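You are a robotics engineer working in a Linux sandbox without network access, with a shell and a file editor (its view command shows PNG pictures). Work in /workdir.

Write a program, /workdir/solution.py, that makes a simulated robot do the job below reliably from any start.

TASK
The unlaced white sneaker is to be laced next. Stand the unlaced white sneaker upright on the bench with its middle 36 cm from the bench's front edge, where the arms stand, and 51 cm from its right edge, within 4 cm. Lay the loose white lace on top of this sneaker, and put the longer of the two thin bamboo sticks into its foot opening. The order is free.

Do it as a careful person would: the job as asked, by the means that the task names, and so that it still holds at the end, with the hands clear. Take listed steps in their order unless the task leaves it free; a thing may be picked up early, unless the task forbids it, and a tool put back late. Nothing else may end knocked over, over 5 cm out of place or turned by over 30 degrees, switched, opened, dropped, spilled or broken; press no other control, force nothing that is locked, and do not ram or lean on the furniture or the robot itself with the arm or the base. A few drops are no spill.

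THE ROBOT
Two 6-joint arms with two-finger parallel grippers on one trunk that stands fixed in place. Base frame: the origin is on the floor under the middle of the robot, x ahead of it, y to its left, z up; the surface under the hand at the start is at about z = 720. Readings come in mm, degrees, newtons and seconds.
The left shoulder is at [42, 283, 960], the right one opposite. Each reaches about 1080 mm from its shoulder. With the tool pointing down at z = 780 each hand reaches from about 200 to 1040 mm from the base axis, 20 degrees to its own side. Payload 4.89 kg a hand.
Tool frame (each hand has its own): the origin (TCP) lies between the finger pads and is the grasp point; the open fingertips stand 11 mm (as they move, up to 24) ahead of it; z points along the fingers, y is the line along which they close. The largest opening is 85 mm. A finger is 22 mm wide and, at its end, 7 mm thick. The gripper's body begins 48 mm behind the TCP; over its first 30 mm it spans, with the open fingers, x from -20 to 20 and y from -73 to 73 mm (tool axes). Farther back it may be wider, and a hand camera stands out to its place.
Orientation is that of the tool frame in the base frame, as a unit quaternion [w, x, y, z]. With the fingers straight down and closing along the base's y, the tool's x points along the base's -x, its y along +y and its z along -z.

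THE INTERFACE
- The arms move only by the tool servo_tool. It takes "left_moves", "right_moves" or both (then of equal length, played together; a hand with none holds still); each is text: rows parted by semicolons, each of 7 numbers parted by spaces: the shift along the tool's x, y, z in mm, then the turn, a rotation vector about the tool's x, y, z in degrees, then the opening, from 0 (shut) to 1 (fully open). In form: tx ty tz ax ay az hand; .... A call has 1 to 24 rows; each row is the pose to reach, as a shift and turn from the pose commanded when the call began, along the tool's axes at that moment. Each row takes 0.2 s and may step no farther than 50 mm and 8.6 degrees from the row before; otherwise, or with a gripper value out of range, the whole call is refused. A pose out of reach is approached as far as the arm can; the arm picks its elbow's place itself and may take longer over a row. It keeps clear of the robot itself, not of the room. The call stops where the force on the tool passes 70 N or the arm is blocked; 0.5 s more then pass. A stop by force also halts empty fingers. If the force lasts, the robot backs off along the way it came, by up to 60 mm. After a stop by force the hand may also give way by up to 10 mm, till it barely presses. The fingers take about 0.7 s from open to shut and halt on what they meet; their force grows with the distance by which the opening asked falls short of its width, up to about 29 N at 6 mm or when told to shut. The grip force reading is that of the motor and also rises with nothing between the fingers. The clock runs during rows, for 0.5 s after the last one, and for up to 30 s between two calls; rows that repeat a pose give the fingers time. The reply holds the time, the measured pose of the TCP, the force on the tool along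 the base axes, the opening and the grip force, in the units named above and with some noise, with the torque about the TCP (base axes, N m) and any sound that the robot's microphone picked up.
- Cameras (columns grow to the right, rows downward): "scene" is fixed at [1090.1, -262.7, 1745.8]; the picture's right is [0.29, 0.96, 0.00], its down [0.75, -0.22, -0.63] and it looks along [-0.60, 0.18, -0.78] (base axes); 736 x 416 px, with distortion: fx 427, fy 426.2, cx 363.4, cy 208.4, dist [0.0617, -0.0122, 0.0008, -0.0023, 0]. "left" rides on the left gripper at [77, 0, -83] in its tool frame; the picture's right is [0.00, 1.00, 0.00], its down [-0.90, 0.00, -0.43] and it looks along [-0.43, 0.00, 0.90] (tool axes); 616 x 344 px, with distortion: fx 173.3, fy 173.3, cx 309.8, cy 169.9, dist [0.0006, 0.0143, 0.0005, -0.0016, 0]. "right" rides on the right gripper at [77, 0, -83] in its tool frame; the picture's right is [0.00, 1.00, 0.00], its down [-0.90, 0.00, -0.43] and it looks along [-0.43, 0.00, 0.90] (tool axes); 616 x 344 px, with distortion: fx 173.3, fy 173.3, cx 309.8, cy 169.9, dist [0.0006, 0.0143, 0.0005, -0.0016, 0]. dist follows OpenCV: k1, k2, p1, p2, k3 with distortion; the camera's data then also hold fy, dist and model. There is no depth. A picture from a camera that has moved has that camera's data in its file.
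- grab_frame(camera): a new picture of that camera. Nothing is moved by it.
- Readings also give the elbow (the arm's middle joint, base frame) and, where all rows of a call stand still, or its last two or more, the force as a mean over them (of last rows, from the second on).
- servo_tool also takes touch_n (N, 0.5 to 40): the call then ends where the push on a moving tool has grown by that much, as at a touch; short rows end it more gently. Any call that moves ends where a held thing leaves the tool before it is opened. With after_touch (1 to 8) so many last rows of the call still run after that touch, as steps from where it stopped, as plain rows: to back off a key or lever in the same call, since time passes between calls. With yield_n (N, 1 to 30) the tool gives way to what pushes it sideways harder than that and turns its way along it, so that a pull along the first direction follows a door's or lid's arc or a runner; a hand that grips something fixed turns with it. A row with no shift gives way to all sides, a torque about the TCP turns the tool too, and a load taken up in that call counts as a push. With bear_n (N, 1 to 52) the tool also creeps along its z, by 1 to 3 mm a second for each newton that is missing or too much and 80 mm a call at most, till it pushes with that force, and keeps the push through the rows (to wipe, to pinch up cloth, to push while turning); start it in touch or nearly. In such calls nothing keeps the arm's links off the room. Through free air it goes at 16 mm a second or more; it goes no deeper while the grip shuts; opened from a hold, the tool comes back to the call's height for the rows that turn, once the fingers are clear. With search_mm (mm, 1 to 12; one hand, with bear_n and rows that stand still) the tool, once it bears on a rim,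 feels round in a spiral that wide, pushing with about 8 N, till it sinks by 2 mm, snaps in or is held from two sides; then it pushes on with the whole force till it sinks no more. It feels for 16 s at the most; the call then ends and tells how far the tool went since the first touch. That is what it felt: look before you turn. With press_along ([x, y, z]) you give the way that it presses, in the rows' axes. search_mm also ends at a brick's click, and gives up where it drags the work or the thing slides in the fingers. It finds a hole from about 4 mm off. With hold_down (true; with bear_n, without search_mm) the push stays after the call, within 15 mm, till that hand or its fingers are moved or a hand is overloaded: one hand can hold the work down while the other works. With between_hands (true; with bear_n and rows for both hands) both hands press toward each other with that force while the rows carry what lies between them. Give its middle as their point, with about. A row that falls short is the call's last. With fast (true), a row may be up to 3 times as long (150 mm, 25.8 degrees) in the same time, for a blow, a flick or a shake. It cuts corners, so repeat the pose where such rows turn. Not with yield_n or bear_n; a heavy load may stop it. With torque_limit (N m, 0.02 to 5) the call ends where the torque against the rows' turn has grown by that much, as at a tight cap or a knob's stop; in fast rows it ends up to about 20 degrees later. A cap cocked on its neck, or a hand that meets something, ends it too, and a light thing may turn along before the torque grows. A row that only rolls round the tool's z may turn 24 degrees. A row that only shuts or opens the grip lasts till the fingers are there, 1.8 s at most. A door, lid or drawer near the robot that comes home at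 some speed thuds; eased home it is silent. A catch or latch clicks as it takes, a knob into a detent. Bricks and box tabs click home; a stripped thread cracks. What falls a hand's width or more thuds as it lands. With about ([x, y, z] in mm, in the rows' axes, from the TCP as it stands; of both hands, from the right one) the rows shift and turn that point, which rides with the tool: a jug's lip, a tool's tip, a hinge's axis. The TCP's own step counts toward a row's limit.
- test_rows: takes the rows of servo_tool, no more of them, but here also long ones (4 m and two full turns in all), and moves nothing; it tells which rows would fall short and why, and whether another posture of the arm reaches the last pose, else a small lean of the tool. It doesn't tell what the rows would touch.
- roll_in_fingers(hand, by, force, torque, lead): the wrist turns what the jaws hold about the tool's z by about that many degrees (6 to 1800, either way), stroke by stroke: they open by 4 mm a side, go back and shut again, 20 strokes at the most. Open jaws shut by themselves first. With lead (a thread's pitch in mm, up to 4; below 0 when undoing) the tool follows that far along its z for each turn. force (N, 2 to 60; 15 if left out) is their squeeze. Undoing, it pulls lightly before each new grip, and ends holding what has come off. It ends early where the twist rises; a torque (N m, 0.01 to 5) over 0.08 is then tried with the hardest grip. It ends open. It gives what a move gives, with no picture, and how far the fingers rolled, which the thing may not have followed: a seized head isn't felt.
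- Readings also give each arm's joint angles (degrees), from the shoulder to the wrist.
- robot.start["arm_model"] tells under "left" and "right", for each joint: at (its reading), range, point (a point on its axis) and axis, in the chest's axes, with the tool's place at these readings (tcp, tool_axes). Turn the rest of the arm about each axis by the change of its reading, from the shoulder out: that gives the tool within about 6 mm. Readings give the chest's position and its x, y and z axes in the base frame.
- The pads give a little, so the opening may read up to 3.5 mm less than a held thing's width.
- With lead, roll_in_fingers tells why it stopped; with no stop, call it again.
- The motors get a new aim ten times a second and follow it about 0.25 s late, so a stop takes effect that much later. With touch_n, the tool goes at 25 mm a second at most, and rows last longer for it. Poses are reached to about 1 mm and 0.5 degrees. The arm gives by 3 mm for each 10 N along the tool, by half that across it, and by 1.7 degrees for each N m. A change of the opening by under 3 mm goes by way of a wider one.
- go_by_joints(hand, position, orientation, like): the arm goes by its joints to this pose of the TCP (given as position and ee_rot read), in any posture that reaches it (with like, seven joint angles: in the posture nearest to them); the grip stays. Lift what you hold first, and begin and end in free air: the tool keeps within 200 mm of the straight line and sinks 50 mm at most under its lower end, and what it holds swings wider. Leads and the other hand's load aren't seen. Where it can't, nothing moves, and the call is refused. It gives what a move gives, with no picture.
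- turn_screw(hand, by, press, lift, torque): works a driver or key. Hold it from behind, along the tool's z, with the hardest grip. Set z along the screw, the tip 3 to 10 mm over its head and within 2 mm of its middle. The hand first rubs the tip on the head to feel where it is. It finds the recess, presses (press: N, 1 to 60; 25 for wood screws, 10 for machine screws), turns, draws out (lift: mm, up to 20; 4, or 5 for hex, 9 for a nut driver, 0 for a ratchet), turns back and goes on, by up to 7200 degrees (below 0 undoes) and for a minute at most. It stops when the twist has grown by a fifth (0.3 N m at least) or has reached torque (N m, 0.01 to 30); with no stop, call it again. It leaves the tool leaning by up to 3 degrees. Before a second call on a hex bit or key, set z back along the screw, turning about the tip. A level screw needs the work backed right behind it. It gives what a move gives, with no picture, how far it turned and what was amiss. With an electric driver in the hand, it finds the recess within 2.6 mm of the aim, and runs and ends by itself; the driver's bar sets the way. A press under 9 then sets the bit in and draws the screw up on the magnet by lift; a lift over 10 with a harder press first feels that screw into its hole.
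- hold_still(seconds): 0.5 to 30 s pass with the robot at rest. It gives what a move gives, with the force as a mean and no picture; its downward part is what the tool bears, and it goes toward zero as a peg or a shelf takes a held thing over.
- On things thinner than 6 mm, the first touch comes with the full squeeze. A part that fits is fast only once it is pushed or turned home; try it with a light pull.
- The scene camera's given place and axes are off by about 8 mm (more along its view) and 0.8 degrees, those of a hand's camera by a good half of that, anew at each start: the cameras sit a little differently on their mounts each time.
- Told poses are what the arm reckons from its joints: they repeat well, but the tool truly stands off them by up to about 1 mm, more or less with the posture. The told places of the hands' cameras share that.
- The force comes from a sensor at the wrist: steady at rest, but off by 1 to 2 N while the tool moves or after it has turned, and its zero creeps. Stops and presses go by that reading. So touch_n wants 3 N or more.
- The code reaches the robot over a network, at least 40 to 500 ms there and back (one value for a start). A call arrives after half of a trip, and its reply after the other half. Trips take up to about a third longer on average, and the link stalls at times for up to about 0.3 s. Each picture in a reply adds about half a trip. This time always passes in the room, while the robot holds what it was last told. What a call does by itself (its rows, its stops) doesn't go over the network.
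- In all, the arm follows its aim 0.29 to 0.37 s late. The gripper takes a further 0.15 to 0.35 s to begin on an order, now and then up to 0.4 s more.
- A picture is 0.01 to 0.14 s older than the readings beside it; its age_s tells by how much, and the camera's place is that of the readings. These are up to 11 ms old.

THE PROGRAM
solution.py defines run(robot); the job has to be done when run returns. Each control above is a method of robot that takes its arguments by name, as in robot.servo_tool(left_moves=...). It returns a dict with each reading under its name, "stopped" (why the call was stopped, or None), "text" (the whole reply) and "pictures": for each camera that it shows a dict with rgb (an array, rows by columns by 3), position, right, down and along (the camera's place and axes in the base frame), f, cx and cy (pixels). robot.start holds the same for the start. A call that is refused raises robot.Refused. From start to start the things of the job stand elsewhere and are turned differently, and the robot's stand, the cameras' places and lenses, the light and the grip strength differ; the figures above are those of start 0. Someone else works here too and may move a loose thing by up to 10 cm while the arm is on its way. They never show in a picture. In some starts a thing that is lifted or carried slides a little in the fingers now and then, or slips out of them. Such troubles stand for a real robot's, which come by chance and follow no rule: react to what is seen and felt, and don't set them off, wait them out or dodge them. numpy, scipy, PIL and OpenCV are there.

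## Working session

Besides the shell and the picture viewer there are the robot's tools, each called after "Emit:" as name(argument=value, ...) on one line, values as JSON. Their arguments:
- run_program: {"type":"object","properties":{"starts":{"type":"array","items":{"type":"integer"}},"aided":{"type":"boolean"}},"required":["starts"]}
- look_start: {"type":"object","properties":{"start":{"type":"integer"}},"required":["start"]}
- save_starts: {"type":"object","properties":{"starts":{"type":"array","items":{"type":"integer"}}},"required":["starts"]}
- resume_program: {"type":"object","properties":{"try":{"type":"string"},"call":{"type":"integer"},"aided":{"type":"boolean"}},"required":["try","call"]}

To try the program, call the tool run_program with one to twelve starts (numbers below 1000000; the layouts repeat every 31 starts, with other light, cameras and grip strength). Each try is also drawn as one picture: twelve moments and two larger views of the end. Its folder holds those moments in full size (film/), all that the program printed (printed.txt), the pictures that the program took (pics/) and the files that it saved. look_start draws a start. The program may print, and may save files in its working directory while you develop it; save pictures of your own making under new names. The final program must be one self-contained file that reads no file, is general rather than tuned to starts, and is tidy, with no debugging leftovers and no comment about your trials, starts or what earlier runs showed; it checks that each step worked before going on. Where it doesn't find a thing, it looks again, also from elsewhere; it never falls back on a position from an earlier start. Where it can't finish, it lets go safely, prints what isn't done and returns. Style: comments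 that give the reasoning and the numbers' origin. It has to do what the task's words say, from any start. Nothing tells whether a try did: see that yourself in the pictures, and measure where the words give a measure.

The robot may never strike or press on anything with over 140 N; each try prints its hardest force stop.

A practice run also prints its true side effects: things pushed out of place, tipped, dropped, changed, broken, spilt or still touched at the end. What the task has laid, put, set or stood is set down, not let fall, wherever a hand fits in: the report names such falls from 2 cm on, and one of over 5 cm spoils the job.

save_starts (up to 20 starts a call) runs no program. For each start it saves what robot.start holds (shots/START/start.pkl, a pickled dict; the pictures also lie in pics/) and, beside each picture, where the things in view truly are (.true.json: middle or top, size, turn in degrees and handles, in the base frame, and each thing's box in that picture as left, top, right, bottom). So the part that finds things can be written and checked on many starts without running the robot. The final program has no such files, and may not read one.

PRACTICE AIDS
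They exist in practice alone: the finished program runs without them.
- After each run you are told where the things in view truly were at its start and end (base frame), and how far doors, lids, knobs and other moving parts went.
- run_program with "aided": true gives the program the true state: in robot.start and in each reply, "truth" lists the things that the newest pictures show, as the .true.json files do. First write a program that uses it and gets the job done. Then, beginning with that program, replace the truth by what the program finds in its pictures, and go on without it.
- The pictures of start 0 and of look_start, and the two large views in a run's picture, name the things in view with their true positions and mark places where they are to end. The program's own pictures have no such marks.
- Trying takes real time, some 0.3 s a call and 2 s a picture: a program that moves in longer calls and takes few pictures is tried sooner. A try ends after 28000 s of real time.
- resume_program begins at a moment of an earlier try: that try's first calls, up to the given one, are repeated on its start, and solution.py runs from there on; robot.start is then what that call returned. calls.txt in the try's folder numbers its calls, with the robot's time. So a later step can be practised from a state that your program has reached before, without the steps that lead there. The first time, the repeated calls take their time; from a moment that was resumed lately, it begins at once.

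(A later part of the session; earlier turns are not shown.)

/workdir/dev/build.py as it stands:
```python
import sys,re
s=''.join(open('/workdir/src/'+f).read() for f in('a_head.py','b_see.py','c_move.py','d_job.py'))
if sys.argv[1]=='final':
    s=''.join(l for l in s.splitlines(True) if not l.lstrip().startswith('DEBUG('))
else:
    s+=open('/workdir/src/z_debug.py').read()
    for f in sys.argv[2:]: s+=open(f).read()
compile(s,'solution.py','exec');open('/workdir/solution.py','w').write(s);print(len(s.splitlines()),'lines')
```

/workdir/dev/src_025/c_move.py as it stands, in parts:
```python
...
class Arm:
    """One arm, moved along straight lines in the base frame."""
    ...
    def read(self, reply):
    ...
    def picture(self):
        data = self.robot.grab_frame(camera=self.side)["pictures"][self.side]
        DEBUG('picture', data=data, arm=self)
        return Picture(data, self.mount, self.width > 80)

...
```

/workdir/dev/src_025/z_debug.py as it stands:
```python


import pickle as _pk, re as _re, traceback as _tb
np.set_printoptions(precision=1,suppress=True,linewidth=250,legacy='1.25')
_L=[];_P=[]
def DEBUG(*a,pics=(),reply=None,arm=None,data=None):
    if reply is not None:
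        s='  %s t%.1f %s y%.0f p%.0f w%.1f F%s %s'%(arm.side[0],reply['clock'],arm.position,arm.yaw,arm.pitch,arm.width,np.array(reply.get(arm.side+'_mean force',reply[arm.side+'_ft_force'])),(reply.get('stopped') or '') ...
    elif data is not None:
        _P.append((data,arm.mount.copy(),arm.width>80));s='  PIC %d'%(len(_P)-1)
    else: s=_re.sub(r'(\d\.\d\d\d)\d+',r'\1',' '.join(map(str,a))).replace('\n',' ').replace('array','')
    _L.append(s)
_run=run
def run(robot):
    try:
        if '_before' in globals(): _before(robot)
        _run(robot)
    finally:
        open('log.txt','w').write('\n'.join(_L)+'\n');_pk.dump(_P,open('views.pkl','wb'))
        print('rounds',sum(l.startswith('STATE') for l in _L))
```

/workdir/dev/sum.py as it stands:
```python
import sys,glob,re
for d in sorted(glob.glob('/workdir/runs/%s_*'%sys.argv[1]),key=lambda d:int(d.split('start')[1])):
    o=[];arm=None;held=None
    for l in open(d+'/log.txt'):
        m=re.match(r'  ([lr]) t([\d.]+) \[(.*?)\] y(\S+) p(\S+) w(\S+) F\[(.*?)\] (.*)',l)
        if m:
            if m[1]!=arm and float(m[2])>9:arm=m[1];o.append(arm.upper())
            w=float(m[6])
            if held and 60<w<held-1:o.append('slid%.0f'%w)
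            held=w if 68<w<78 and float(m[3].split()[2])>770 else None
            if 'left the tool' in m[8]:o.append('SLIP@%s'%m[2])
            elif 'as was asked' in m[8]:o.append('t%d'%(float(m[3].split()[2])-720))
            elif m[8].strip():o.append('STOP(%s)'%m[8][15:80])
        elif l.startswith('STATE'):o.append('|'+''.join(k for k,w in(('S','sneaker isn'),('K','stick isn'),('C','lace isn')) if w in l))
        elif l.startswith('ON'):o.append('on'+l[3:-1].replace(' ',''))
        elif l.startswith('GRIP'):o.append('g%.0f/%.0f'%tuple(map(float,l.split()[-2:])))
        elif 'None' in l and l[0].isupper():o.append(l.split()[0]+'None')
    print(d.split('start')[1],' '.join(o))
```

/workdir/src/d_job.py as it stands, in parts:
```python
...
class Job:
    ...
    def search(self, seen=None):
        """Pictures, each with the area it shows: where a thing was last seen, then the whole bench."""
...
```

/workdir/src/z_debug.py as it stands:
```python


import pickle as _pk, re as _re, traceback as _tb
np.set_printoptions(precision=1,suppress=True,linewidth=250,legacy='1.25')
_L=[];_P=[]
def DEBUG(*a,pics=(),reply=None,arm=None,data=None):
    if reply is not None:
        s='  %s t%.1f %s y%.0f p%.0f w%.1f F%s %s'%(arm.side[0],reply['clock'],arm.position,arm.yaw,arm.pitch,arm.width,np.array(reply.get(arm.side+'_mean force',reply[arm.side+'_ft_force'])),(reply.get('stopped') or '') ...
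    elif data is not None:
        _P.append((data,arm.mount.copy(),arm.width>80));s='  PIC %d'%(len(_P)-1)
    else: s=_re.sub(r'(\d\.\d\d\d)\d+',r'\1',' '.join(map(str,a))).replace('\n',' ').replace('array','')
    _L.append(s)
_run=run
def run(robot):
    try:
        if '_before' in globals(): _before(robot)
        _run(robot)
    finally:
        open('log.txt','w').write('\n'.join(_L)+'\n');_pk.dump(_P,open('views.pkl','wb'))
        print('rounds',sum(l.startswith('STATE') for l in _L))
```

Emit:
run_program(starts=[63,69,94,96,100,102,105,108,109,111,126,135])

```text
start 63: the program ran to its end; ended at 202 s after 104 calls; force stops 0; side effects: none; picture: runs/027_start63/film.png
truly, at the start (base frame, mm): unlaced white sneaker middle [288.0, 253.0, 773.0], turned 47.0 degrees; workbench top [485.0, 30.0, 720.0], turned -90.0 degrees; white lace middle [301.0, -207.0, 727.0]; bamboo lacing stick middle [520.0, 175.0, 722.0], turned 65.0 degrees; black canvas shoe middle [707.0, 18.0, 764.0], turned 169.0 degrees; cream polishing rag middle [672.0, -83.0, 726.0], its own corners [[593.0, -57.0, 723.0], [595.0, -58.0, 729.0], [744.0, -47.0, 729.0], [742.0, -44.0, 723.0]], 55% lying open; striped lace middle [629.0, 347.0, 750.0]; black canvas shoe middle [769.0, 110.0, 764.0], turned -6.0 degrees; white sneaker middle [641.0, 295.0, 773.0], turned -54.0 degrees; beige skate shoe middle [900.0, 475.0, 867.0], turned 19.0 degrees; beige skate shoe middle [880.0, 507.0, 777.0], turned 13.0 degrees
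truly, at the end (base frame, mm): unlaced white sneaker middle [478.0, -66.0, 773.0], turned 90.0 degrees; workbench top [485.0, 30.0, 720.0], turned -90.0 degrees; white lace middle [482.0, -42.0, 803.0]; bamboo lacing stick middle [478.0, -140.0, 792.0], turned 90.0 degrees; cream polishing rag middle [672.0, -83.0, 726.0], its own corners [[593.0, -57.0, 723.0], [595.0, -58.0, 729.0], [744.0, -47.0, 729.0], [742.0, -44.0, 723.0]], 55% lying open; black canvas shoe middle [707.0, 18.0, 764.0], turned 169.0 degrees; shoe cleaner spray trigger middle [459.0, -481.0, 900.0], turned to -0.0 degrees (shut 0.0, open 20.0)
truly, parts that move: shoe cleaner spray trigger turns from 0 (shut) to 20 (open) degrees: -0 at the start, -0 to -0 on the way, -0 at the end
Done: the sneaker stands at its place, with the stick in it and the lace on top.
rounds 4

start 69: the program ran to its end; ended at 185 s after 96 calls; force stops 0; side effects: none; picture: runs/027_start69/film.png
truly, at the start (base frame, mm): unlaced white sneaker middle [357.0, 151.0, 773.0], turned 93.0 degrees; workbench top [535.0, 30.0, 720.0], turned -90.0 degrees; white lace middle [351.0, -207.0, 727.0]; bamboo lacing stick middle [570.0, 175.0, 722.0], turned 65.0 degrees; striped lace middle [679.0, 347.0, 750.0]; white sneaker middle [691.0, 295.0, 773.0], turned -54.0 degrees; shoe cleaner spray trigger middle [510.0, -481.0, 900.0], turned to -0.0 degrees (shut 0.0, open 20.0); beige skate shoe middle [950.0, 475.0, 867.0], turned 19.0 degrees; blue palm brush middle [849.0, 282.0, 735.0], turned -65.0 degrees; orange-heeled running shoe middle [991.0, 388.0, 849.0], turned 11.0 degrees; beige skate shoe middle [930.0, 507.0, 777.0], turned 13.0 degrees
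truly, at the end (base frame, mm): unlaced white sneaker middle [529.0, -67.0, 773.0], turned 90.0 degrees; workbench top [535.0, 30.0, 720.0], turned -90.0 degrees; white lace middle [534.0, -43.0, 803.0]; bamboo lacing stick middle [532.0, -140.0, 792.0], turned 91.0 degrees; cream polishing rag middle [722.0, -83.0, 726.0], its own corners [[643.0, -57.0, 723.0], [645.0, -58.0, 729.0], [794.0, -46.0, 729.0], [792.0, -44.0, 723.0]], 55% lying open; black canvas shoe middle [757.0, 19.0, 764.0], turned 169.0 degrees; shoe cleaner spray trigger middle [510.0, -481.0, 900.0], turned to -0.0 degrees (shut 0.0, open 20.0)
truly, parts that move: shoe cleaner spray trigger turns from 0 (shut) to 20 (open) degrees: -0 at the start, -0 to -0 on the way, -0 at the end
Done: the sneaker stands at its place, with the stick in it and the lace on top.
rounds 4

start 94: the program ran to its end; ended at 243 s after 128 calls; force stops 0; side effects: none; picture: runs/027_start94/film.png
truly, at the start (base frame, mm): unlaced white sneaker middle [288.0, 253.0, 773.0], turned 47.0 degrees; workbench top [485.0, 30.0, 720.0], turned -90.0 degrees; white lace middle [301.0, -207.0, 727.0]; bamboo lacing stick middle [520.0, 175.0, 722.0], turned 65.0 degrees; cream polishing rag middle [672.0, -83.0, 726.0], its own corners [[593.0, -57.0, 723.0], [595.0, -58.0, 729.0], [744.0, -47.0, 729.0], [742.0, -44.0, 723.0]], 55% lying open; black canvas shoe middle [707.0, 18.0, 764.0], turned 169.0 degrees; beige skate shoe middle [900.0, 475.0, 867.0], turned 19.0 degrees; striped lace middle [629.0, 347.0, 750.0]; white sneaker middle [641.0, 295.0, 773.0], turned -54.0 degrees; orange-heeled running shoe middle [941.0, 388.0, 849.0], turned 11.0 degrees; black canvas shoe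 middle [769.0, 110.0, 764.0], turned -6.0 degrees; beige skate shoe middle [880.0, 507.0, 777.0], turned 13.0 degrees; brown dusting brush middle [655.0, -335.0, 737.0], turned -2.0 degrees
truly, at the end (base frame, mm): unlaced white sneaker middle [489.0, -72.0, 773.0], turned 92.0 degrees; workbench top [485.0, 30.0, 720.0], turned -90.0 degrees; white lace middle [491.0, -50.0, 804.0]; bamboo lacing stick middle [492.0, -147.0, 793.0], turned 93.0 degrees; cream polishing rag middle [672.0, -83.0, 726.0], its own corners [[593.0, -57.0, 723.0], [595.0, -58.0, 729.0], [744.0, -47.0, 729.0], [742.0, -44.0, 723.0]], 55% lying open; black canvas shoe middle [707.0, 18.0, 764.0], turned 169.0 degrees; shoe cleaner spray trigger middle [459.0, -481.0, 900.0], turned to -0.0 degrees (shut 0.0, open 20.0)
truly, parts that move: shoe cleaner spray trigger turns from 0 (shut) to 20 (open) degrees: -0 at the start, -0 to -0 on the way, -0 at the end
Done: the sneaker stands at its place, with the stick in it and the lace on top.
rounds 5

start 96: the program ran to its end; ended at 297 s after 161 calls; force stops 0; side effects: none; picture: runs/027_start96/film.png
truly, at the start (base frame, mm): unlaced white sneaker middle [326.0, 31.0, 773.0], turned 91.0 degrees; workbench top [485.0, -70.0, 720.0], turned -90.0 degrees; white lace middle [301.0, -307.0, 727.0]; bamboo lacing stick middle [520.0, 75.0, 722.0], turned 65.0 degrees; white sneaker middle [641.0, 195.0, 773.0], turned -54.0 degrees; cream polishing rag middle [672.0, -183.0, 726.0], its own corners [[593.0, -157.0, 723.0], [595.0, -158.0, 729.0], [744.0, -147.0, 729.0], [742.0, -144.0, 723.0]], 55% lying open; striped lace middle [629.0, 247.0, 750.0]; brown dusting brush middle [655.0,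 -435.0, 737.0], turned -2.0 degrees; shoe cleaner spray trigger middle [459.0, -581.0, 900.0], turned to -0.0 degrees (shut 0.0, open 20.0); black canvas shoe middle [707.0, -82.0, 764.0], turned 169.0 degrees; sponge middle [500.0, -500.0, 736.0]; black canvas shoe middle [768.0, 10.0, 764.0], turned -6.0 degrees; blue palm brush middle [799.0, 182.0, 735.0], turned -65.0 degrees; black lace middle [831.0, 111.0, 742.0]; lid of the black polish middle [765.0, -500.0, 735.0], turned -90.0 degrees; pale buffing brush middle [595.0, -560.0, 737.0], turned -95.0 degrees
truly, at the end (base frame, mm): unlaced white sneaker middle [480.0, -169.0, 773.0], turned 90.0 degrees; workbench top [485.0, -70.0, 720.0], turned -90.0 degrees; white lace middle [480.0, -148.0, 802.0]; bamboo lacing stick middle [482.0, -245.0, 793.0], turned 90.0 degrees; cream polishing rag middle [672.0, -183.0, 726.0], its own corners [[593.0, -157.0, 723.0], [595.0, -158.0, 729.0], [744.0, -147.0, 729.0], [742.0, -144.0, 723.0]], 55% lying open; black canvas shoe middle [707.0, -82.0, 764.0], turned 169.0 degrees; shoe cleaner spray trigger middle [459.0, -581.0, 900.0], turned to -0.0 degrees (shut 0.0, open 20.0)
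truly, parts that move: shoe cleaner spray trigger turns from 0 (shut) to 20 (open) degrees: -0 at the start, -0 to -0 on the way, -0 at the end
Done: the sneaker stands at its place, with the stick in it and the lace on top.
rounds 7

start 100: the program ran to its end; ended at 182 s after 100 calls; force stops 0; side effects: none; picture: runs/027_start100/film.png
truly, at the start (base frame, mm): unlaced white sneaker middle [357.0, 151.0, 773.0], turned 93.0 degrees; workbench top [535.0, 30.0, 720.0], turned -90.0 degrees; white lace middle [351.0, -207.0, 727.0]; bamboo lacing stick middle [570.0, 175.0, 722.0], turned 65.0 degrees; white sneaker middle [691.0, 295.0, 773.0], turned -54.0 degrees; cream polishing rag middle [722.0, -83.0, 726.0], its own corners [[643.0, -57.0, 723.0], [645.0, -58.0, 729.0], [794.0, -46.0, 729.0], [792.0, -44.0, 723.0]], 55% lying open; striped lace middle [679.0, 347.0, 750.0]; shoe cleaner spray trigger middle [510.0, -481.0, 900.0], turned to -0.0 degrees (shut 0.0, open 20.0)
truly, at the end (base frame, mm): unlaced white sneaker middle [523.0, -64.0, 773.0], turned 90.0 degrees; workbench top [535.0, 30.0, 720.0], turned -90.0 degrees; white lace middle [528.0, -37.0, 803.0]; bamboo lacing stick middle [527.0, -140.0, 793.0], turned 90.0 degrees; cream polishing rag middle [722.0, -83.0, 726.0], its own corners [[643.0, -57.0, 723.0], [645.0, -58.0, 729.0], [794.0, -46.0, 729.0], [792.0, -44.0, 723.0]], 55% lying open; black canvas shoe middle [757.0, 19.0, 764.0], turned 169.0 degrees; shoe cleaner spray trigger middle [510.0, -481.0, 900.0], turned to -0.0 degrees (shut 0.0, open 20.0)
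truly, parts that move: shoe cleaner spray trigger turns from 0 (shut) to 20 (open) degrees: -0 at the start, -0 to -0 on the way, -0 at the end
Done: the sneaker stands at its place, with the stick in it and the lace on top.
rounds 4

start 102: the program ran to its end; ended at 220 s after 119 calls; force stops 0; side effects: none; picture: runs/027_start102/film.png
truly, at the start (base frame, mm): unlaced white sneaker middle [344.0, 171.0, 773.0], turned 138.0 degrees; workbench top [535.0, -20.0, 720.0], turned -90.0 degrees; white lace middle [351.0, -257.0, 727.0]; bamboo lacing stick middle [570.0, 125.0, 722.0], turned 65.0 degrees; striped lace middle [679.0, 297.0, 750.0]; shoe cleaner spray trigger middle [510.0, -531.0, 900.0], turned to -0.0 degrees (shut 0.0, open 20.0); white sneaker middle [691.0, 245.0, 773.0], turned -54.0 degrees; beige skate shoe middle [950.0, 425.0, 867.0], turned 19.0 degrees
truly, at the end (base frame, mm): unlaced white sneaker middle [529.0, -114.0, 773.0], turned 90.0 degrees; workbench top [535.0, -20.0, 720.0], turned -90.0 degrees; white lace middle [527.0, -95.0, 802.0]; bamboo lacing stick middle [532.0, -189.0, 793.0], turned 90.0 degrees; cream polishing rag middle [722.0, -133.0, 726.0], its own corners [[643.0, -107.0, 723.0], [645.0, -108.0, 729.0], [794.0, -96.0, 729.0], [792.0, -94.0, 723.0]], 55% lying open; black canvas shoe middle [757.0, -31.0, 764.0], turned 169.0 degrees; shoe cleaner spray trigger middle [510.0, -531.0, 900.0], turned to -0.0 degrees (shut 0.0, open 20.0)
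truly, parts that move: shoe cleaner spray trigger turns from 0 (shut) to 20 (open) degrees: -0 at the start, -0 to -0 on the way, -0 at the end
Done: the sneaker stands at its place, with the stick in it and the lace on top.
rounds 5

start 105: the program ran to its end; ended at 255 s after 132 calls; force stops 0; side effects: none; picture: runs/027_start105/film.png
truly, at the start (base frame, mm): unlaced white sneaker middle [410.0, 218.0, 773.0], turned -135.0 degrees; workbench top [585.0, 30.0, 720.0], turned -90.0 degrees; white lace middle [401.0, -207.0, 727.0]; bamboo lacing stick middle [620.0, 175.0, 722.0], turned 65.0 degrees; shoe cleaner spray trigger middle [559.0, -481.0, 900.0], turned to -0.0 degrees (shut 0.0, open 20.0); cream polishing rag middle [772.0, -83.0, 726.0], its own corners [[693.0, -57.0, 723.0], [695.0, -58.0, 729.0], [844.0, -47.0, 729.0], [842.0, -44.0, 723.0]], 55% lying open; brown dusting brush middle [755.0, -335.0, 737.0], turned -2.0 degrees; sponge middle [600.0, -400.0, 736.0]; striped lace middle [729.0, 347.0, 750.0]; white sneaker middle [741.0, 295.0, 773.0], turned -54.0 degrees; black canvas shoe middle [807.0, 18.0, 764.0], turned 169.0 degrees; shoe cleaner spray middle [570.0, -510.0, 832.0], turned -70.0 degrees; pale buffing brush middle [695.0, -460.0, 737.0], turned -95.0 degrees
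truly, at the end (base frame, mm): unlaced white sneaker middle [578.0, -65.0, 773.0], turned 90.0 degrees; white lace middle [581.0, -40.0, 802.0]; bamboo lacing stick middle [580.0, -138.0, 792.0], turned 91.0 degrees; cream polishing rag middle [772.0, -83.0, 726.0], its own corners [[693.0, -57.0, 723.0], [695.0, -58.0, 729.0], [844.0, -47.0, 729.0], [842.0, -44.0, 723.0]], 55% lying open; black canvas shoe middle [807.0, 18.0, 764.0], turned 169.0 degrees; shoe cleaner spray trigger middle [559.0, -481.0, 900.0], turned to -0.0 degrees (shut 0.0, open 20.0)
truly, parts that move: shoe cleaner spray trigger turns from 0 (shut) to 20 (open) degrees: -0 at the start, -0 to -0 on the way, -0 at the end
Done: the sneaker stands at its place, with the stick in it and the lace on top.
rounds 5

start 108: the program ran to its end; ended at 292 s after 136 calls; force stops 0; side effects: none; picture: runs/027_start108/film.png
truly, at the start (base frame, mm): unlaced white sneaker middle [299.0, 78.0, 773.0], turned 46.0 degrees; workbench top [535.0, -20.0, 720.0], turned -90.0 degrees; white lace middle [351.0, -257.0, 727.0]; bamboo lacing stick middle [570.0, 125.0, 722.0], turned 65.0 degrees; striped lace middle [679.0, 297.0, 750.0]; white sneaker middle [691.0, 245.0, 773.0], turned -54.0 degrees; shoe cleaner spray trigger middle [510.0, -531.0, 900.0], turned to -0.0 degrees (shut 0.0, open 20.0)
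truly, at the end (base frame, mm): unlaced white sneaker middle [544.0, -118.0, 773.0], turned 90.0 degrees; workbench top [535.0, -20.0, 720.0], turned -90.0 degrees; white lace middle [549.0, -93.0, 803.0]; bamboo lacing stick middle [546.0, -192.0, 793.0], turned 91.0 degrees; cream polishing rag middle [722.0, -133.0, 726.0], its own corners [[643.0, -107.0, 723.0], [645.0, -108.0, 729.0], [794.0, -96.0, 729.0], [792.0, -94.0, 723.0]], 55% lying open; black canvas shoe middle [757.0, -31.0, 764.0], turned 169.0 degrees; shoe cleaner spray trigger middle [510.0, -531.0, 900.0], turned to -0.0 degrees (shut 0.0, open 20.0)
truly, parts that move: shoe cleaner spray trigger turns from 0 (shut) to 20 (open) degrees: -0 at the start, -0 to -0 on the way, -0 at the end
Done: the sneaker stands at its place, with the stick in it and the lace on top.
rounds 6

start 109: the program ran to its end; ended at 235 s after 131 calls; force stops 0; side effects: none; picture: runs/027_start109/film.png
truly, at the start (base frame, mm): unlaced white sneaker middle [378.0, 158.0, 773.0], turned 130.0 degrees; workbench top [535.0, 30.0, 720.0], turned -90.0 degrees; white lace middle [351.0, -207.0, 727.0]; bamboo lacing stick middle [570.0, 175.0, 722.0], turned 65.0 degrees; striped lace middle [679.0, 347.0, 750.0]; white sneaker middle [691.0, 295.0, 773.0], turned -54.0 degrees; cream polishing rag middle [722.0, -83.0, 726.0], its own corners [[643.0, -57.0, 723.0], [645.0, -58.0, 729.0], [794.0, -47.0, 729.0], [792.0, -44.0, 723.0]], 55% lying open; black canvas shoe middle [757.0, 18.0, 764.0], turned 169.0 degrees; shoe cleaner spray trigger middle [509.0, -481.0, 900.0], turned to -0.0 degrees (shut 0.0, open 20.0); brown dusting brush middle [705.0, -335.0, 737.0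], turned -2.0 degrees; sponge middle [550.0, -400.0, 736.0]
truly, at the end (base frame, mm): unlaced white sneaker middle [526.0, -69.0, 773.0], turned 90.0 degrees; workbench top [535.0, 30.0, 720.0], turned -90.0 degrees; white lace middle [531.0, -44.0, 803.0]; bamboo lacing stick middle [529.0, -143.0, 793.0], turned 90.0 degrees; cream polishing rag middle [722.0, -83.0, 726.0], its own corners [[643.0, -57.0, 723.0], [645.0, -58.0, 729.0], [794.0, -47.0, 729.0], [792.0, -44.0, 723.0]], 55% lying open; black canvas shoe middle [757.0, 18.0, 764.0], turned 169.0 degrees; shoe cleaner spray trigger middle [509.0, -481.0, 900.0], turned to -0.0 degrees (shut 0.0, open 20.0)
truly, parts that move: shoe cleaner spray trigger turns from 0 (shut) to 20 (open) degrees: -0 at the start, -0 to -0 on the way, -0 at the end
Done: the sneaker stands at its place, with the stick in it and the lace on top.
rounds 5

start 111: the program ran to its end; ended at 184 s after 97 calls; force stops 0; side effects: none; picture: runs/027_start111/film.png
truly, at the start (base frame, mm): unlaced white sneaker middle [386.0, 167.0, 773.0], turned -92.0 degrees; workbench top [535.0, -20.0, 720.0], turned -90.0 degrees; white lace middle [351.0, -257.0, 727.0]; bamboo lacing stick middle [570.0, 125.0, 722.0], turned 65.0 degrees; striped lace middle [679.0, 297.0, 750.0]; white sneaker middle [691.0, 245.0, 773.0], turned -54.0 degrees; shoe cleaner spray trigger middle [509.0, -531.0, 900.0], turned to -0.0 degrees (shut 0.0, open 20.0); brown dusting brush middle [705.0, -385.0, 737.0], turned -2.0 degrees; cream polishing rag middle [722.0, -133.0, 726.0], its own corners [[643.0, -107.0, 723.0], [645.0, -108.0, 729.0], [794.0, -97.0, 729.0], [792.0, -94.0, 723.0]], 55%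 lying open; sponge middle [550.0, -450.0, 736.0]; blue palm brush middle [849.0, 232.0, 735.0], turned -65.0 degrees; pale buffing brush middle [645.0, -510.0, 737.0], turned -95.0 degrees; beige skate shoe middle [950.0, 425.0, 867.0], turned 19.0 degrees; shoe cleaner spray middle [520.0, -560.0, 832.0], turned -70.0 degrees; lid of the black polish middle [815.0, -450.0, 735.0], turned -90.0 degrees; black canvas shoe middle [757.0, -32.0, 764.0], turned 169.0 degrees
truly, at the end (base frame, mm): unlaced white sneaker middle [526.0, -110.0, 773.0], turned 89.0 degrees; workbench top [535.0, -20.0, 720.0], turned -90.0 degrees; white lace middle [531.0, -84.0, 805.0]; bamboo lacing stick middle [529.0, -182.0, 792.0], turned 90.0 degrees; cream polishing rag middle [722.0, -133.0, 726.0], its own corners [[643.0, -107.0, 723.0], [645.0, -108.0, 729.0], [794.0, -97.0, 729.0], [792.0, -94.0, 723.0]], 55% lying open; black canvas shoe middle [757.0, -32.0, 764.0], turned 169.0 degrees; shoe cleaner spray trigger middle [509.0, -531.0, 900.0], turned to -0.0 degrees (shut 0.0, open 20.0)
truly, parts that move: shoe cleaner spray trigger turns from 0 (shut) to 20 (open) degrees: -0 at the start, -0 to -0 on the way, -0 at the end
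Done: the sneaker stands at its place, with the stick in it and the lace on top.
rounds 4

start 126: the program ran to its end; ended at 183 s after 95 calls; force stops 0; side effects: none; picture: runs/027_start126/film.png
truly, at the start (base frame, mm): unlaced white sneaker middle [329.0, 18.0, 773.0], turned -43.0 degrees; workbench top [535.0, -20.0, 720.0], turned -90.0 degrees; white lace middle [351.0, -257.0, 727.0]; bamboo lacing stick middle [570.0, 125.0, 722.0], turned 65.0 degrees; shoe cleaner spray trigger middle [509.0, -531.0, 900.0], turned to -0.0 degrees (shut 0.0, open 20.0); striped lace middle [679.0, 297.0, 750.0]; brown dusting brush middle [705.0, -385.0, 737.0], turned -2.0 degrees; white sneaker middle [691.0, 245.0, 773.0], turned -54.0 degrees; sponge middle [550.0, -450.0, 736.0]; shoe cleaner spray middle [520.0, -560.0, 832.0], turned -70.0 degrees; pale buffing brush middle [645.0, -510.0, 737.0], turned -95.0 degrees; cream polishing rag middle [722.0, -133.0, 726.0], its own corners [[643.0, -107.0, 723.0], [645.0, -108.0, 729.0], [794.0, -97.0, 729.0], [792.0, -94.0, 723.0]], 55% lying open; black polishing brush middle [720.0, -515.0, 737.0], turned -86.0 degrees; lid of the black polish middle [815.0, -450.0, 735.0], turned -90.0 degrees; tin of black polish middle [815.0, -450.0, 730.0], turned -90.0 degrees; blue palm brush middle [849.0, 232.0, 735.0], turned -65.0 degrees
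truly, at the end (base frame, mm): unlaced white sneaker middle [535.0, -112.0, 773.0], turned 89.0 degrees; workbench top [535.0, -20.0, 720.0], turned -90.0 degrees; white lace middle [540.0, -86.0, 803.0]; bamboo lacing stick middle [535.0, -187.0, 793.0], turned 90.0 degrees; cream polishing rag middle [722.0, -133.0, 726.0], its own corners [[643.0, -107.0, 723.0], [645.0, -108.0, 729.0], [794.0, -97.0, 729.0], [792.0, -94.0, 723.0]], 55% lying open; black canvas shoe middle [757.0, -32.0, 764.0], turned 169.0 degrees; shoe cleaner spray trigger middle [509.0, -531.0, 900.0], turned to -0.0 degrees (shut 0.0, open 20.0)
truly, parts that move: shoe cleaner spray trigger turns from 0 (shut) to 20 (open) degrees: -0 at the start, -0 to -0 on the way, -0 at the end
Done: the sneaker stands at its place, with the stick in it and the lace on top.
rounds 4

start 135: the program ran to its end; ended at 259 s after 130 calls; force stops 0; side effects: none; picture: runs/027_start135/film.png
truly, at the start (base frame, mm): unlaced white sneaker middle [318.0, 111.0, 773.0], turned 87.0 degrees; workbench top [485.0, -20.0, 720.0], turned -90.0 degrees; white lace middle [301.0, -257.0, 727.0]; bamboo lacing stick middle [520.0, 125.0, 722.0], turned 65.0 degrees; striped lace middle [629.0, 297.0, 750.0]; white sneaker middle [641.0, 245.0, 773.0], turned -54.0 degrees; beige skate shoe middle [900.0, 425.0, 867.0], turned 19.0 degrees; cream polishing rag middle [672.0, -133.0, 726.0], its own corners [[593.0, -107.0, 723.0], [595.0, -108.0, 729.0], [744.0, -97.0, 729.0], [742.0, -94.0, 723.0]], 55% lying open; shoe cleaner spray trigger middle [459.0, -531.0, 900.0], turned to -0.0 degrees (shut 0.0, open 20.0); black canvas shoe middle [707.0, -32.0, 764.0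], turned 169.0 degrees; blue palm brush middle [799.0, 232.0, 735.0], turned -65.0 degrees; brown dusting brush middle [655.0, -385.0, 737.0], turned -2.0 degrees; orange-heeled running shoe middle [941.0, 338.0, 849.0], turned 11.0 degrees
truly, at the end (base frame, mm): unlaced white sneaker middle [482.0, -120.0, 773.0], turned 90.0 degrees; workbench top [485.0, -20.0, 720.0], turned -90.0 degrees; white lace middle [482.0, -105.0, 802.0]; bamboo lacing stick middle [485.0, -196.0, 793.0], turned 90.0 degrees; cream polishing rag middle [672.0, -133.0, 726.0], its own corners [[593.0, -107.0, 723.0], [595.0, -108.0, 729.0], [744.0, -97.0, 729.0], [742.0, -94.0, 723.0]], 55% lying open; black canvas shoe middle [707.0, -32.0, 764.0], turned 169.0 degrees; shoe cleaner spray trigger middle [459.0, -531.0, 900.0], turned to -0.0 degrees (shut 0.0, open 20.0)
truly, parts that move: shoe cleaner spray trigger turns from 0 (shut) to 20 (open) degrees: -0 at the start, -0 to -0 on the way, -0 at the end
Done: the sneaker stands at its place, with the stick in it and the lace on top.
rounds 6
```

```bash
cd /workdir; cp -r src dev/src_027; python3 dev/sum.py 027 | sed 's/on\[0.0[0-4][^]]*\] //g'; cat > dev/margins.py <<'E'
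"""How near the detectors' thresholds the readings came."""
import sys,glob,re,numpy as np,collections
M=collections.defaultdict(list)
for run in sys.argv[1:]:
  for d in glob.glob('/workdir/runs/%s_*'%run):
    n=d.split('/')[-1].replace('start','');t=open(d+'/log.txt').read();head=t.split('STATE')[0]
    M['bench tries'].append((head.count('BENCH'),n))
    M['first cand'].append((float(re.search(r'cand .*\) (\S+)',head)[1]),n))
    M['first pics'].append((head.count('PIC'),n))
    M['bare'].append((max(eval(re.findall(r'BARE (.*)',head)[-1])),n))
    for m in re.finditer(r'mount \[(.*?)\] (\S+)',t):M['mount rms'].append((float(m[2]),n));M['mount shift'].append((round(np.linalg.norm(np.array(m[1].split(),float)[3:6]),1),n))
    for seg in t.split('STATE')[1:]:
        if 'GRIP' not in seg: continue
        seg=seg[:seg.rindex('GRIP')]
        M['pics to grip'].append((seg.count('PIC'),n))
        for m in re.finditer(r'\nlace (\S+) (\S+)',seg):M['lace thick'].append((float(m[1]),n));M['lace area'].append((float(m[2]),n))
        for m in re.finditer(r'\nline \[\[(.*?)\]\s+\[(.*?)\]\] (\S+) (\S+)',seg):
            M['line'].append((round(float(m[3])+float(m[4]),2),n));M['len'].append((round(np.linalg.norm(np.array(m[1].split(),float)-np.array(m[2].split(),float))),n))
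for k,v in M.items():v.sort();print(k,*['%g(%s)'%x for x in v[:3]],'..',v[len(v)//2][0],'..',*['%g(%s)'%x for x in v[-3:]])
E
python3 dev/margins.py 027; echo; python3 dev/margins.py 025 026 | grep -v "^line\|^len"
```

```text
63 R L |SKC R |KC g65/0 g65/0 t23 t23 |C g-30/0 g-30/0 SLIP@157.6 t100 t99 on[0.278,0.205] |
69 R |SKC |KC g65/0 g65/0 t23 t23 |C g-30/0 g-30/0 t100 t100 on[0.237,0.176] |
94 R L |SKC slid68 t83 t79 t78 t78 R |KC g65/0 g65/0 t24 t24 SLIP@113.9 |KC g65/0 g65/0 t24 t24 t135 |C g-30/0 g-30/0 t102 t102 on[0.361,0.206] |
96 R |SKC |KC g65/0 g65/0 t24 t24 SLIP@89.7 |KC g65/0 g65/0 t24 t24 SLIP@125.3 |SKC g65/0 g65/0 t24 t24 |SC |C g-30/15 g-30/15 t104 t104 on[0.405,0.219] |
100 R |SKC |KC g65/0 g65/0 t23 t23 |C g-30/0 g-30/0 t100 t100 on[0.286,0.174] |
102 R L |SKC t87 t87 |SKC R |KC g65/0 g65/0 t23 t23 |C g-30/0 g-30/0 t100 t100 t99 on[0.213,0.110] |
105 R L |SKC slid66 SLIP@54.6 R |SKC |KC L g65/0 g65/0 t25 t25 t135 t135 R |C g-30/0 g-30/0 t100 t100 on[0.305,0.156] |
108 R |SKC TRACKNone |KC g65/0 g65/0 t24 t24 SLIP@101.7 |KC g64/0 g64/0 t24 t24 SLIP@140.6 |KC g64/0 g64/0 t24 t24 |C g-30/0 g-30/0 t99 t99 on[0.248,0.204] |
109 R |SKC t96 t95 t94 t93 t92 t91 t90 MEASURENone L |SKC R |KC g65/0 g65/0 t24 t24 |C g-30/0 g-30/0 t101 t100 on[0.356,0.192] |
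111 R |SKC |KC g66/0 g66/0 t24 t24 |C g-30/0 g-30/0 t101 t100 on[0.258,0.138] |
126 R |SKC |KC g65/0 g65/0 t23 t23 t135 |C g-30/0 g-30/0 t102 t102 on[0.216,0.140] |
135 R |SKC slid69 SLIP@41.1 t85 t85 |SKC TRACKNone slid66 SLIP@75.8 |SKC |KC g65/0 g65/0 t23 t23 |C g-30/0 g-30/0 t102 t101 on[0.303,0.128] |
bench tries 1(027_100) 1(027_102) 1(027_105) .. 1 .. 1(027_69) 1(027_94) 1(027_96)
first cand 0.739(027_100) 0.761(027_69) 0.763(027_126) .. 0.806 .. 0.83(027_109) 0.872(027_94) 0.898(027_63)
first pics 5(027_100) 5(027_102) 5(027_105) .. 5 .. 5(027_69) 5(027_94) 5(027_96)
bare 0.017(027_126) 0.022(027_63) 0.022(027_94) .. 0.03 .. 0.042(027_109) 0.042(027_111) 0.044(027_100)
mount rms 0.365(027_96) 0.371(027_126) 0.381(027_102) .. 0.492 .. 0.727(027_108) 0.738(027_94) 0.854(027_63)
mount shift 2(027_63) 2.3(027_69) 2.7(027_102) .. 4.3 .. 6.7(027_94) 7.8(027_105) 8.3(027_109)
pics to grip 3(027_100) 3(027_100) 3(027_102) .. 3 .. 3(027_96) 3(027_96) 3(027_96)
line 0.23(027_102) 0.23(027_96) 0.24(027_109) .. 0.28 .. 0.35(027_63) 0.37(027_108) 0.39(027_100)
len 155(027_111) 169(027_109) 170(027_100) .. 174 .. 177(027_100) 177(027_96) 177(027_96)
lace thick 0.382(027_96) 0.405(027_102) 0.414(027_69) .. 0.435 .. 0.468(027_126) 0.468(027_63) 0.482(027_105)
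lace area 2808(027_96) 3116(027_94) 3232(027_63) .. 3660.0 .. 4068(027_126) 4136(027_100) 4188(027_105)

bench tries 1(025_0) 1(025_11) 1(025_12) .. 1 .. 1(026_79) 1(026_81) 1(026_93)
first cand 0.694(025_14) 0.698(025_35) 0.699(026_66) .. 0.773 .. 0.842(026_71) 0.848(026_81) 0.886(026_63)
first pics 5(025_0) 5(025_11) 5(025_12) .. 5 .. 5(026_79) 5(026_81) 5(026_93)
bare 0.02(025_2) 0.021(025_0) 0.021(026_81) .. 0.029 .. 0.038(026_69) 0.038(026_71) 0.047(025_11)
mount rms 0.371(026_71) 0.378(026_63) 0.388(025_2) .. 0.488 .. 0.833(026_70) 0.889(026_63) 0.98(025_16)
mount shift 1.9(026_63) 2.1(025_15) 2.2(025_17) .. 4.6 .. 8.3(026_66) 8.9(025_12) 13(025_16)
pics to grip 3(025_0) 3(025_0) 3(025_11) .. 3 .. 5(026_72) 9(026_70) 17(025_16)
lace thick 0.372(026_65) 0.396(026_79) 0.403(025_5) .. 0.443 .. 0.479(025_14) 0.486(026_63) 0.487(026_93)
lace area 2932(026_65) 3148(026_81) 3152(025_19) .. 3760.0 .. 4212(025_18) 4288(025_5) 4364(026_70)
```

```bash
cd /workdir; g(){ grep -v "^cand\|^loops\|^room\|^line\|^ON\|^BARE\|PIC\|^IN" runs/027_start$1/log.txt; }; echo == 63; g 63 | grep -B3 -A3 "left the tool" | cut -c1-130; echo == 96; g 96 | grep "^STATE\|^GOAL\|^END" | cut -c1-90; echo == 109; g 109 | sed -n "/^STATE/,\$p" | sed -n 6,34p | cut -c1-100; echo == 94;  g 94 | sed -n "/^STATE/,\$p" | sed -n 10,24p | cut -c1-100
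```

```text
== 63
  r t148.7 [ 300.4 -205.6  864.1] y-30 p0 w85.1 F[-1.5 -1.2  0.3] 
  r t154.4 [ 300.2 -206.   744.5] y-30 p0 w85.1 F[-0.5  0.3 -0.2] 
  r t155.6 [ 299.2 -205.9  737. ] y-30 p0 w68.4 F[-0.3  0.1  0.5] 
  r t157.6 [ 300.2 -205.9  738.9] y-30 p0 w60.0 F[0.4 0.1 0.3] stopped in row 2 (right hand): the held thing left the tool; the co
  r t158.7 [ 299.6 -206.   741. ] y-30 p0 w50.0 F[ 0.  -0.3  0. ] 
  r t159.8 [ 299.9 -205.9  742.4] y-30 p0 w40.1 F[-0.1  0.1  3. ] 
  r t161.8 [ 300.1 -205.7  743.3] y-30 p0 w30.0 F[0.5 0.3 3.6] 
== 96
GOAL Place(x=481.807, y=-170.088, yaw=-0.406)
STATE Place(x=326.920, y=30.831, yaw=91.559) ["the sneaker isn't at its place", "the stick
END Place(x=481.807, y=-170.088, yaw=90) 0.0
STATE Place(x=481.083, y=-168.351, yaw=90.248) ["the stick isn't in the foot opening", "th
STATE Place(x=480.847, y=-168.619, yaw=89.906) ["the stick isn't in the foot opening", "th
STATE Place(x=459.328, y=-259.972, yaw=88.320) ["the sneaker isn't at its place", "the sti
STATE Place(x=459.971, y=-258.946, yaw=87.791) ["the sneaker isn't at its place", "the lac
END Place(x=481.807, y=-170.088, yaw=90) 0.0
STATE Place(x=481.030, y=-170.183, yaw=90.231) ["the lace isn't on the sneaker"]
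STATE Place(x=481.320, y=-170.182, yaw=90.090) []
== 109
  r t27.0 [410.3 126.4 914.1] y-49 p-0 w85.1 F[ 0.   0.8 -1.3] 
TRACK Place(x=379.548, y=157.150, yaw=130.631)
  r t28.9 [409.4 123.5 859. ] y-49 p-0 w85.1 F[ 0.2  0.5 -0.8] 
  r t31.9 [410.6 123.5 816.3] y-50 p-0 w85.1 F[ 1.  -1.4 -0.6] stopped in row 12 (right hand): the f
  r t33.0 [410.6 123.2 815.1] y-50 p-0 w85.1 F[ 0.5 -0.6 -0.9] stopped in row 2 (right hand): the fo
  r t34.1 [410.  123.2 814.5] y-50 p0 w85.1 F[ 0.2 -0.3  0.1] stopped in row 3 (right hand): the for
  r t35.3 [410.3 123.1 813.6] y-49 p0 w85.1 F[ 1.1 -1.7  0. ] stopped in row 3 (right hand): the for
  r t36.4 [410.2 123.5 812.1] y-50 p0 w85.1 F[ 0.3 -1.   0.2] stopped in row 3 (right hand): the for
  r t37.5 [410.1 123.2 811.3] y-50 p0 w85.1 F[ 0.3 -0.2 -0.3] stopped in row 3 (right hand): the for
  r t38.6 [409.9 123.5 810.7] y-50 p0 w85.1 F[ 1.  -1.2 -0.7] stopped in row 3 (right hand): the for
  r t40.3 [409.2 124.  910.4] y-49 p0 w85.1 F[-0.2  0.  -0.1] 
  r t42.2 [497.8  72.2 941.1] y-35 p27 w85.1 F[ 1.   0.3 -0.7] 
  r t45.7 [380.2 145.3 992.5] y35 p-17 w85.1 F[-0.7 -0.9  2.9] 
MEASURE [None, Place(x=356.812, y=257.485, yaw=131.105)]
  r t48.1 [ 419.   157.2 1064.7] y0 p0 w85.1 F[-0.8 -1.   1.4] 
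TRACK Place(x=357.811, y=257.024, yaw=130.741)
  r t49.5 [ 419.2  157.  1080.1] y-0 p0 w85.1 F[ 0.2 -1.   1.3] 
  r t54.4 [ 382.1 -599.5 1082.6] y0 p0 w85.1 F[-0.2 -1.8  1.5] 
  l t57.7 [ 268.4  196.8 1080.3] y0 p-0 w85.1 F[ 0.3 -0.8  0. ] 
  l t59.8 [357.9 244.8 992.2] y35 p-17 w85.1 F[ 0.1 -0.2  0.2] 
  l t63.2 [476.3 171.7 940.4] y-35 p27 w85.1 F[ 1.7  0.3 -0.8] 
MEASURE [Place(x=352.023, y=252.977, yaw=131.079), Place(x=352.656, y=260.004, yaw=130.365)]
mount [358.1 254.7 130.7  -1.5   0.6   8.1  -0.4   0.   -0. ] 0.590
  l t66.0 [348.1 254.6 992.9] y-25 p-20 w85.1 F[-0.  -0.8 -0.3] 
  l t69.2 [478.  300.1 949.9] y25 p23 w85.1 F[ 0.2 -0.2  0. ] 
MEASURE [Place(x=358.284, y=254.243, yaw=130.774), Place(x=358.609, y=254.647, yaw=130.394)]
STATE Place(x=358.609, y=254.647, yaw=130.394) ["the sneaker isn't at its place", "the stick isn't i
  l t72.8 [ 417.7  -10.2 1175.8] y-0 p-0 w85.1 F[ 0.3 -0.9  0.2] 
TRACK Place(x=357.598, y=257.886, yaw=130.855)
== 94
  l t45.5 [258.  217.4 784.7] y-133 p0 w73.4 F[ 0.4 -0.2  4. ] 
  l t47.4 [258.5 218.3 821.9] y-133 p0 w74.1 F[ 0.1 -0.2 -3.6] 
  l t50.0 [278.5  59.9 820.9] y-133 p-0 w74.1 F[-0.1  0.2 -3.1] 
  l t52.4 [309.6  49.6 822.6] y-90 p-0 w74.1 F[-2.1  0.7 -2.2] 
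  l t55.9 [ 492.7 -117.2  821.4] y-90 p-0 w74.1 F[-2.   0.4 -2.3] 
  l t58.4 [ 493.7 -117.1  803.2] y-90 p0 w68.3 F[ 0.3 -0.2  0.7] stopped in row 9 (left hand): the f
  l t60.3 [ 493.4 -117.6  799.2] y-90 p0 w70.0 F[ 0.2 -0.2 -2.6] stopped in row 6 (left hand): the f
  l t62.0 [ 493.1 -117.4  798.4] y-90 p0 w70.0 F[-0.2  0.1  0.7] stopped in row 5 (left hand): the f
  l t63.5 [ 493.2 -117.4  798.3] y-90 p-0 w70.4 F[ 0.3 -0.9 -0.1] stopped in row 5 (left hand): the 
  l t65.0 [ 493.3 -116.4  798.3] y-90 p-0 w84.7 F[-0.2 -0.1 -0. ] 
  l t67.6 [ 493.6 -116.9 1080. ] y-90 p-0 w84.7 F[-0.1  0.1 -0.4] 
  l t72.6 [ 377.1  599.7 1079.4] y0 p-0 w84.7 F[-5.8  1.7  3.3] 
  r t76.1 [ 401.1 -132.4 1080.4] y0 p0 w85.3 F[-0.1  0.4  0.7] 
  r t78.3 [485.4 -86.7 992.8] y35 p-17 w85.3 F[0.3 0.  1.4] 
  r t81.8 [ 603.5 -160.2  939.8] y-35 p27 w85.3 F[ 0.6 -0.2  0.9] 
```

```bash
cd /workdir; cat > dev/x_rel.py <<'E'
def _before(robot):
    f=Arm.feel
    def feel(self,position,touch_n,step,point=np.zeros(3)):
        if point.any(): DEBUG('PRE');self.picture()
        r=f(self,position,touch_n,step,point)
        if point.any(): DEBUG('REL');self.picture()
        return r
    Arm.feel=feel
E
python3 dev/build.py dev dev/x_rel.py
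```

```text
1141 lines
```

Emit:
run_program(starts=[127,129,138])

```text
start 127: the program ran to its end; ended at 197 s after 106 calls; force stops 0; side effects: none; picture: runs/028_start127/film.png
truly, at the start (base frame, mm): unlaced white sneaker middle [326.0, 31.0, 773.0], turned 91.0 degrees; workbench top [485.0, -70.0, 720.0], turned -90.0 degrees; white lace middle [301.0, -307.0, 727.0]; bamboo lacing stick middle [520.0, 75.0, 722.0], turned 65.0 degrees; shoe cleaner spray trigger middle [459.0, -581.0, 900.0], turned to -0.0 degrees (shut 0.0, open 20.0); brown dusting brush middle [655.0, -435.0, 737.0], turned -2.0 degrees; cream polishing rag middle [672.0, -183.0, 726.0], its own corners [[593.0, -157.0, 723.0], [595.0, -158.0, 729.0], [744.0, -147.0, 729.0], [742.0, -144.0, 723.0]], 55% lying open; white sneaker middle [641.0, 195.0, 773.0], turned -54.0 degrees; striped lace middle [629.0, 247.0, 750.0]; sponge middle [500.0, -500.0, 736.0]; black canvas shoe middle [707.0, -82.0, 764.0], turned 169.0 degrees; pale buffing brush middle [595.0, -560.0, 737.0], turned -95.0 degrees; lid of the black polish middle [765.0, -500.0, 735.0], turned -90.0 degrees; shoe cleaner spray middle [470.0, -610.0, 832.0], turned -70.0 degrees; black polishing brush middle [670.0, -565.0, 737.0], turned -86.0 degrees
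truly, at the end (base frame, mm): unlaced white sneaker middle [480.0, -169.0, 773.0], turned 89.0 degrees; workbench top [485.0, -70.0, 720.0], turned -90.0 degrees; white lace middle [465.0, -146.0, 802.0]; bamboo lacing stick middle [481.0, -240.0, 791.0], turned 89.0 degrees; cream polishing rag middle [672.0, -183.0, 726.0], its own corners [[593.0, -157.0, 723.0], [595.0, -158.0, 729.0], [744.0, -147.0, 729.0], [742.0, -144.0, 723.0]], 55% lying open; black canvas shoe middle [707.0, -82.0, 764.0], turned 169.0 degrees; shoe cleaner spray trigger middle [459.0, -581.0, 900.0], turned to -0.0 degrees (shut 0.0, open 20.0)
truly, parts that move: shoe cleaner spray trigger turns from 0 (shut) to 20 (open) degrees: -0 at the start, -0 to -0 on the way, -0 at the end
Done: the sneaker stands at its place, with the stick in it and the lace on top.
rounds 4

start 129: the program ran to its end; ended at 182 s after 100 calls; force stops 0; side effects: none; picture: runs/028_start129/film.png
truly, at the start (base frame, mm): unlaced white sneaker middle [335.0, 15.0, 773.0], turned -87.0 degrees; workbench top [485.0, -20.0, 720.0], turned -90.0 degrees; white lace middle [301.0, -257.0, 727.0]; bamboo lacing stick middle [520.0, 125.0, 722.0], turned 65.0 degrees; shoe cleaner spray trigger middle [460.0, -531.0, 900.0], turned to -0.0 degrees (shut 0.0, open 20.0); brown dusting brush middle [655.0, -385.0, 737.0], turned -2.0 degrees; shoe cleaner spray middle [470.0, -560.0, 832.0], turned -70.0 degrees; white sneaker middle [641.0, 245.0, 773.0], turned -54.0 degrees; striped lace middle [629.0, 297.0, 750.0]; pale buffing brush middle [595.0, -510.0, 737.0], turned -95.0 degrees; black polishing brush middle [670.0, -515.0, 737.0], turned -86.0 degrees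; sponge middle [500.0, -450.0, 736.0]; lid of the black polish middle [765.0, -450.0, 735.0], turned -90.0 degrees; tin of black polish middle [765.0, -450.0, 730.0], turned -90.0 degrees; lid of the clear polish middle [760.0, -560.0, 735.0], turned -90.0 degrees; tin of clear polish middle [760.0, -560.0, 730.0], turned -90.0 degrees
truly, at the end (base frame, mm): unlaced white sneaker middle [490.0, -122.0, 773.0], turned 90.0 degrees; workbench top [485.0, -20.0, 720.0], turned -90.0 degrees; white lace middle [493.0, -96.0, 803.0]; bamboo lacing stick middle [491.0, -199.0, 794.0], turned 91.0 degrees; cream polishing rag middle [672.0, -133.0, 726.0], its own corners [[593.0, -107.0, 723.0], [595.0, -108.0, 729.0], [744.0, -96.0, 729.0], [742.0, -94.0, 723.0]], 55% lying open; black canvas shoe middle [707.0, -31.0, 764.0], turned 169.0 degrees; shoe cleaner spray trigger middle [460.0, -531.0, 900.0], turned to -0.0 degrees (shut 0.0, open 20.0)
truly, parts that move: shoe cleaner spray trigger turns from 0 (shut) to 20 (open) degrees: -0 at the start, -0 to -0 on the way, -0 at the end
Done: the sneaker stands at its place, with the stick in it and the lace on top.
rounds 4

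start 138: the program ran to its end; ended at 201 s after 100 calls; force stops 0; side effects: none; picture: runs/028_start138/film.png
truly, at the start (base frame, mm): unlaced white sneaker middle [339.0, 28.0, 773.0], turned -139.0 degrees; workbench top [535.0, -20.0, 720.0], turned -90.0 degrees; white lace middle [351.0, -257.0, 727.0]; bamboo lacing stick middle [570.0, 125.0, 722.0], turned 65.0 degrees; shoe cleaner spray trigger middle [509.0, -531.0, 900.0], turned to -0.0 degrees (shut 0.0, open 20.0); striped lace middle [679.0, 297.0, 750.0]; white sneaker middle [691.0, 245.0, 773.0], turned -54.0 degrees; cream polishing rag middle [722.0, -133.0, 726.0], its own corners [[643.0, -107.0, 723.0], [645.0, -108.0, 729.0], [794.0, -97.0, 729.0], [792.0, -94.0, 723.0]], 55% lying open; sponge middle [550.0, -450.0, 736.0]; brown dusting brush middle [705.0, -385.0, 737.0], turned -2.0 degrees; black canvas shoe middle [757.0, -32.0, 764.0], turned 169.0 degrees; shoe cleaner spray middle [520.0, -560.0, 832.0], turned -70.0 degrees; pale buffing brush middle [645.0, -510.0, 737.0], turned -95.0 degrees
truly, at the end (base frame, mm): unlaced white sneaker middle [534.0, -113.0, 773.0], turned 89.0 degrees; workbench top [535.0, -20.0, 720.0], turned -90.0 degrees; white lace middle [539.0, -89.0, 802.0]; bamboo lacing stick middle [536.0, -185.0, 791.0], turned 90.0 degrees; cream polishing rag middle [722.0, -133.0, 726.0], its own corners [[643.0, -107.0, 723.0], [645.0, -108.0, 729.0], [794.0, -97.0, 729.0], [792.0, -94.0, 723.0]], 55% lying open; black canvas shoe middle [757.0, -32.0, 764.0], turned 169.0 degrees; shoe cleaner spray trigger middle [509.0, -531.0, 900.0], turned to -0.0 degrees (shut 0.0, open 20.0)
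truly, parts that move: shoe cleaner spray trigger turns from 0 (shut) to 20 (open) degrees: -0 at the start, -0 to -0 on the way, -0 at the end
Done: the sneaker stands at its place, with the stick in it and the lace on top.
rounds 4
```

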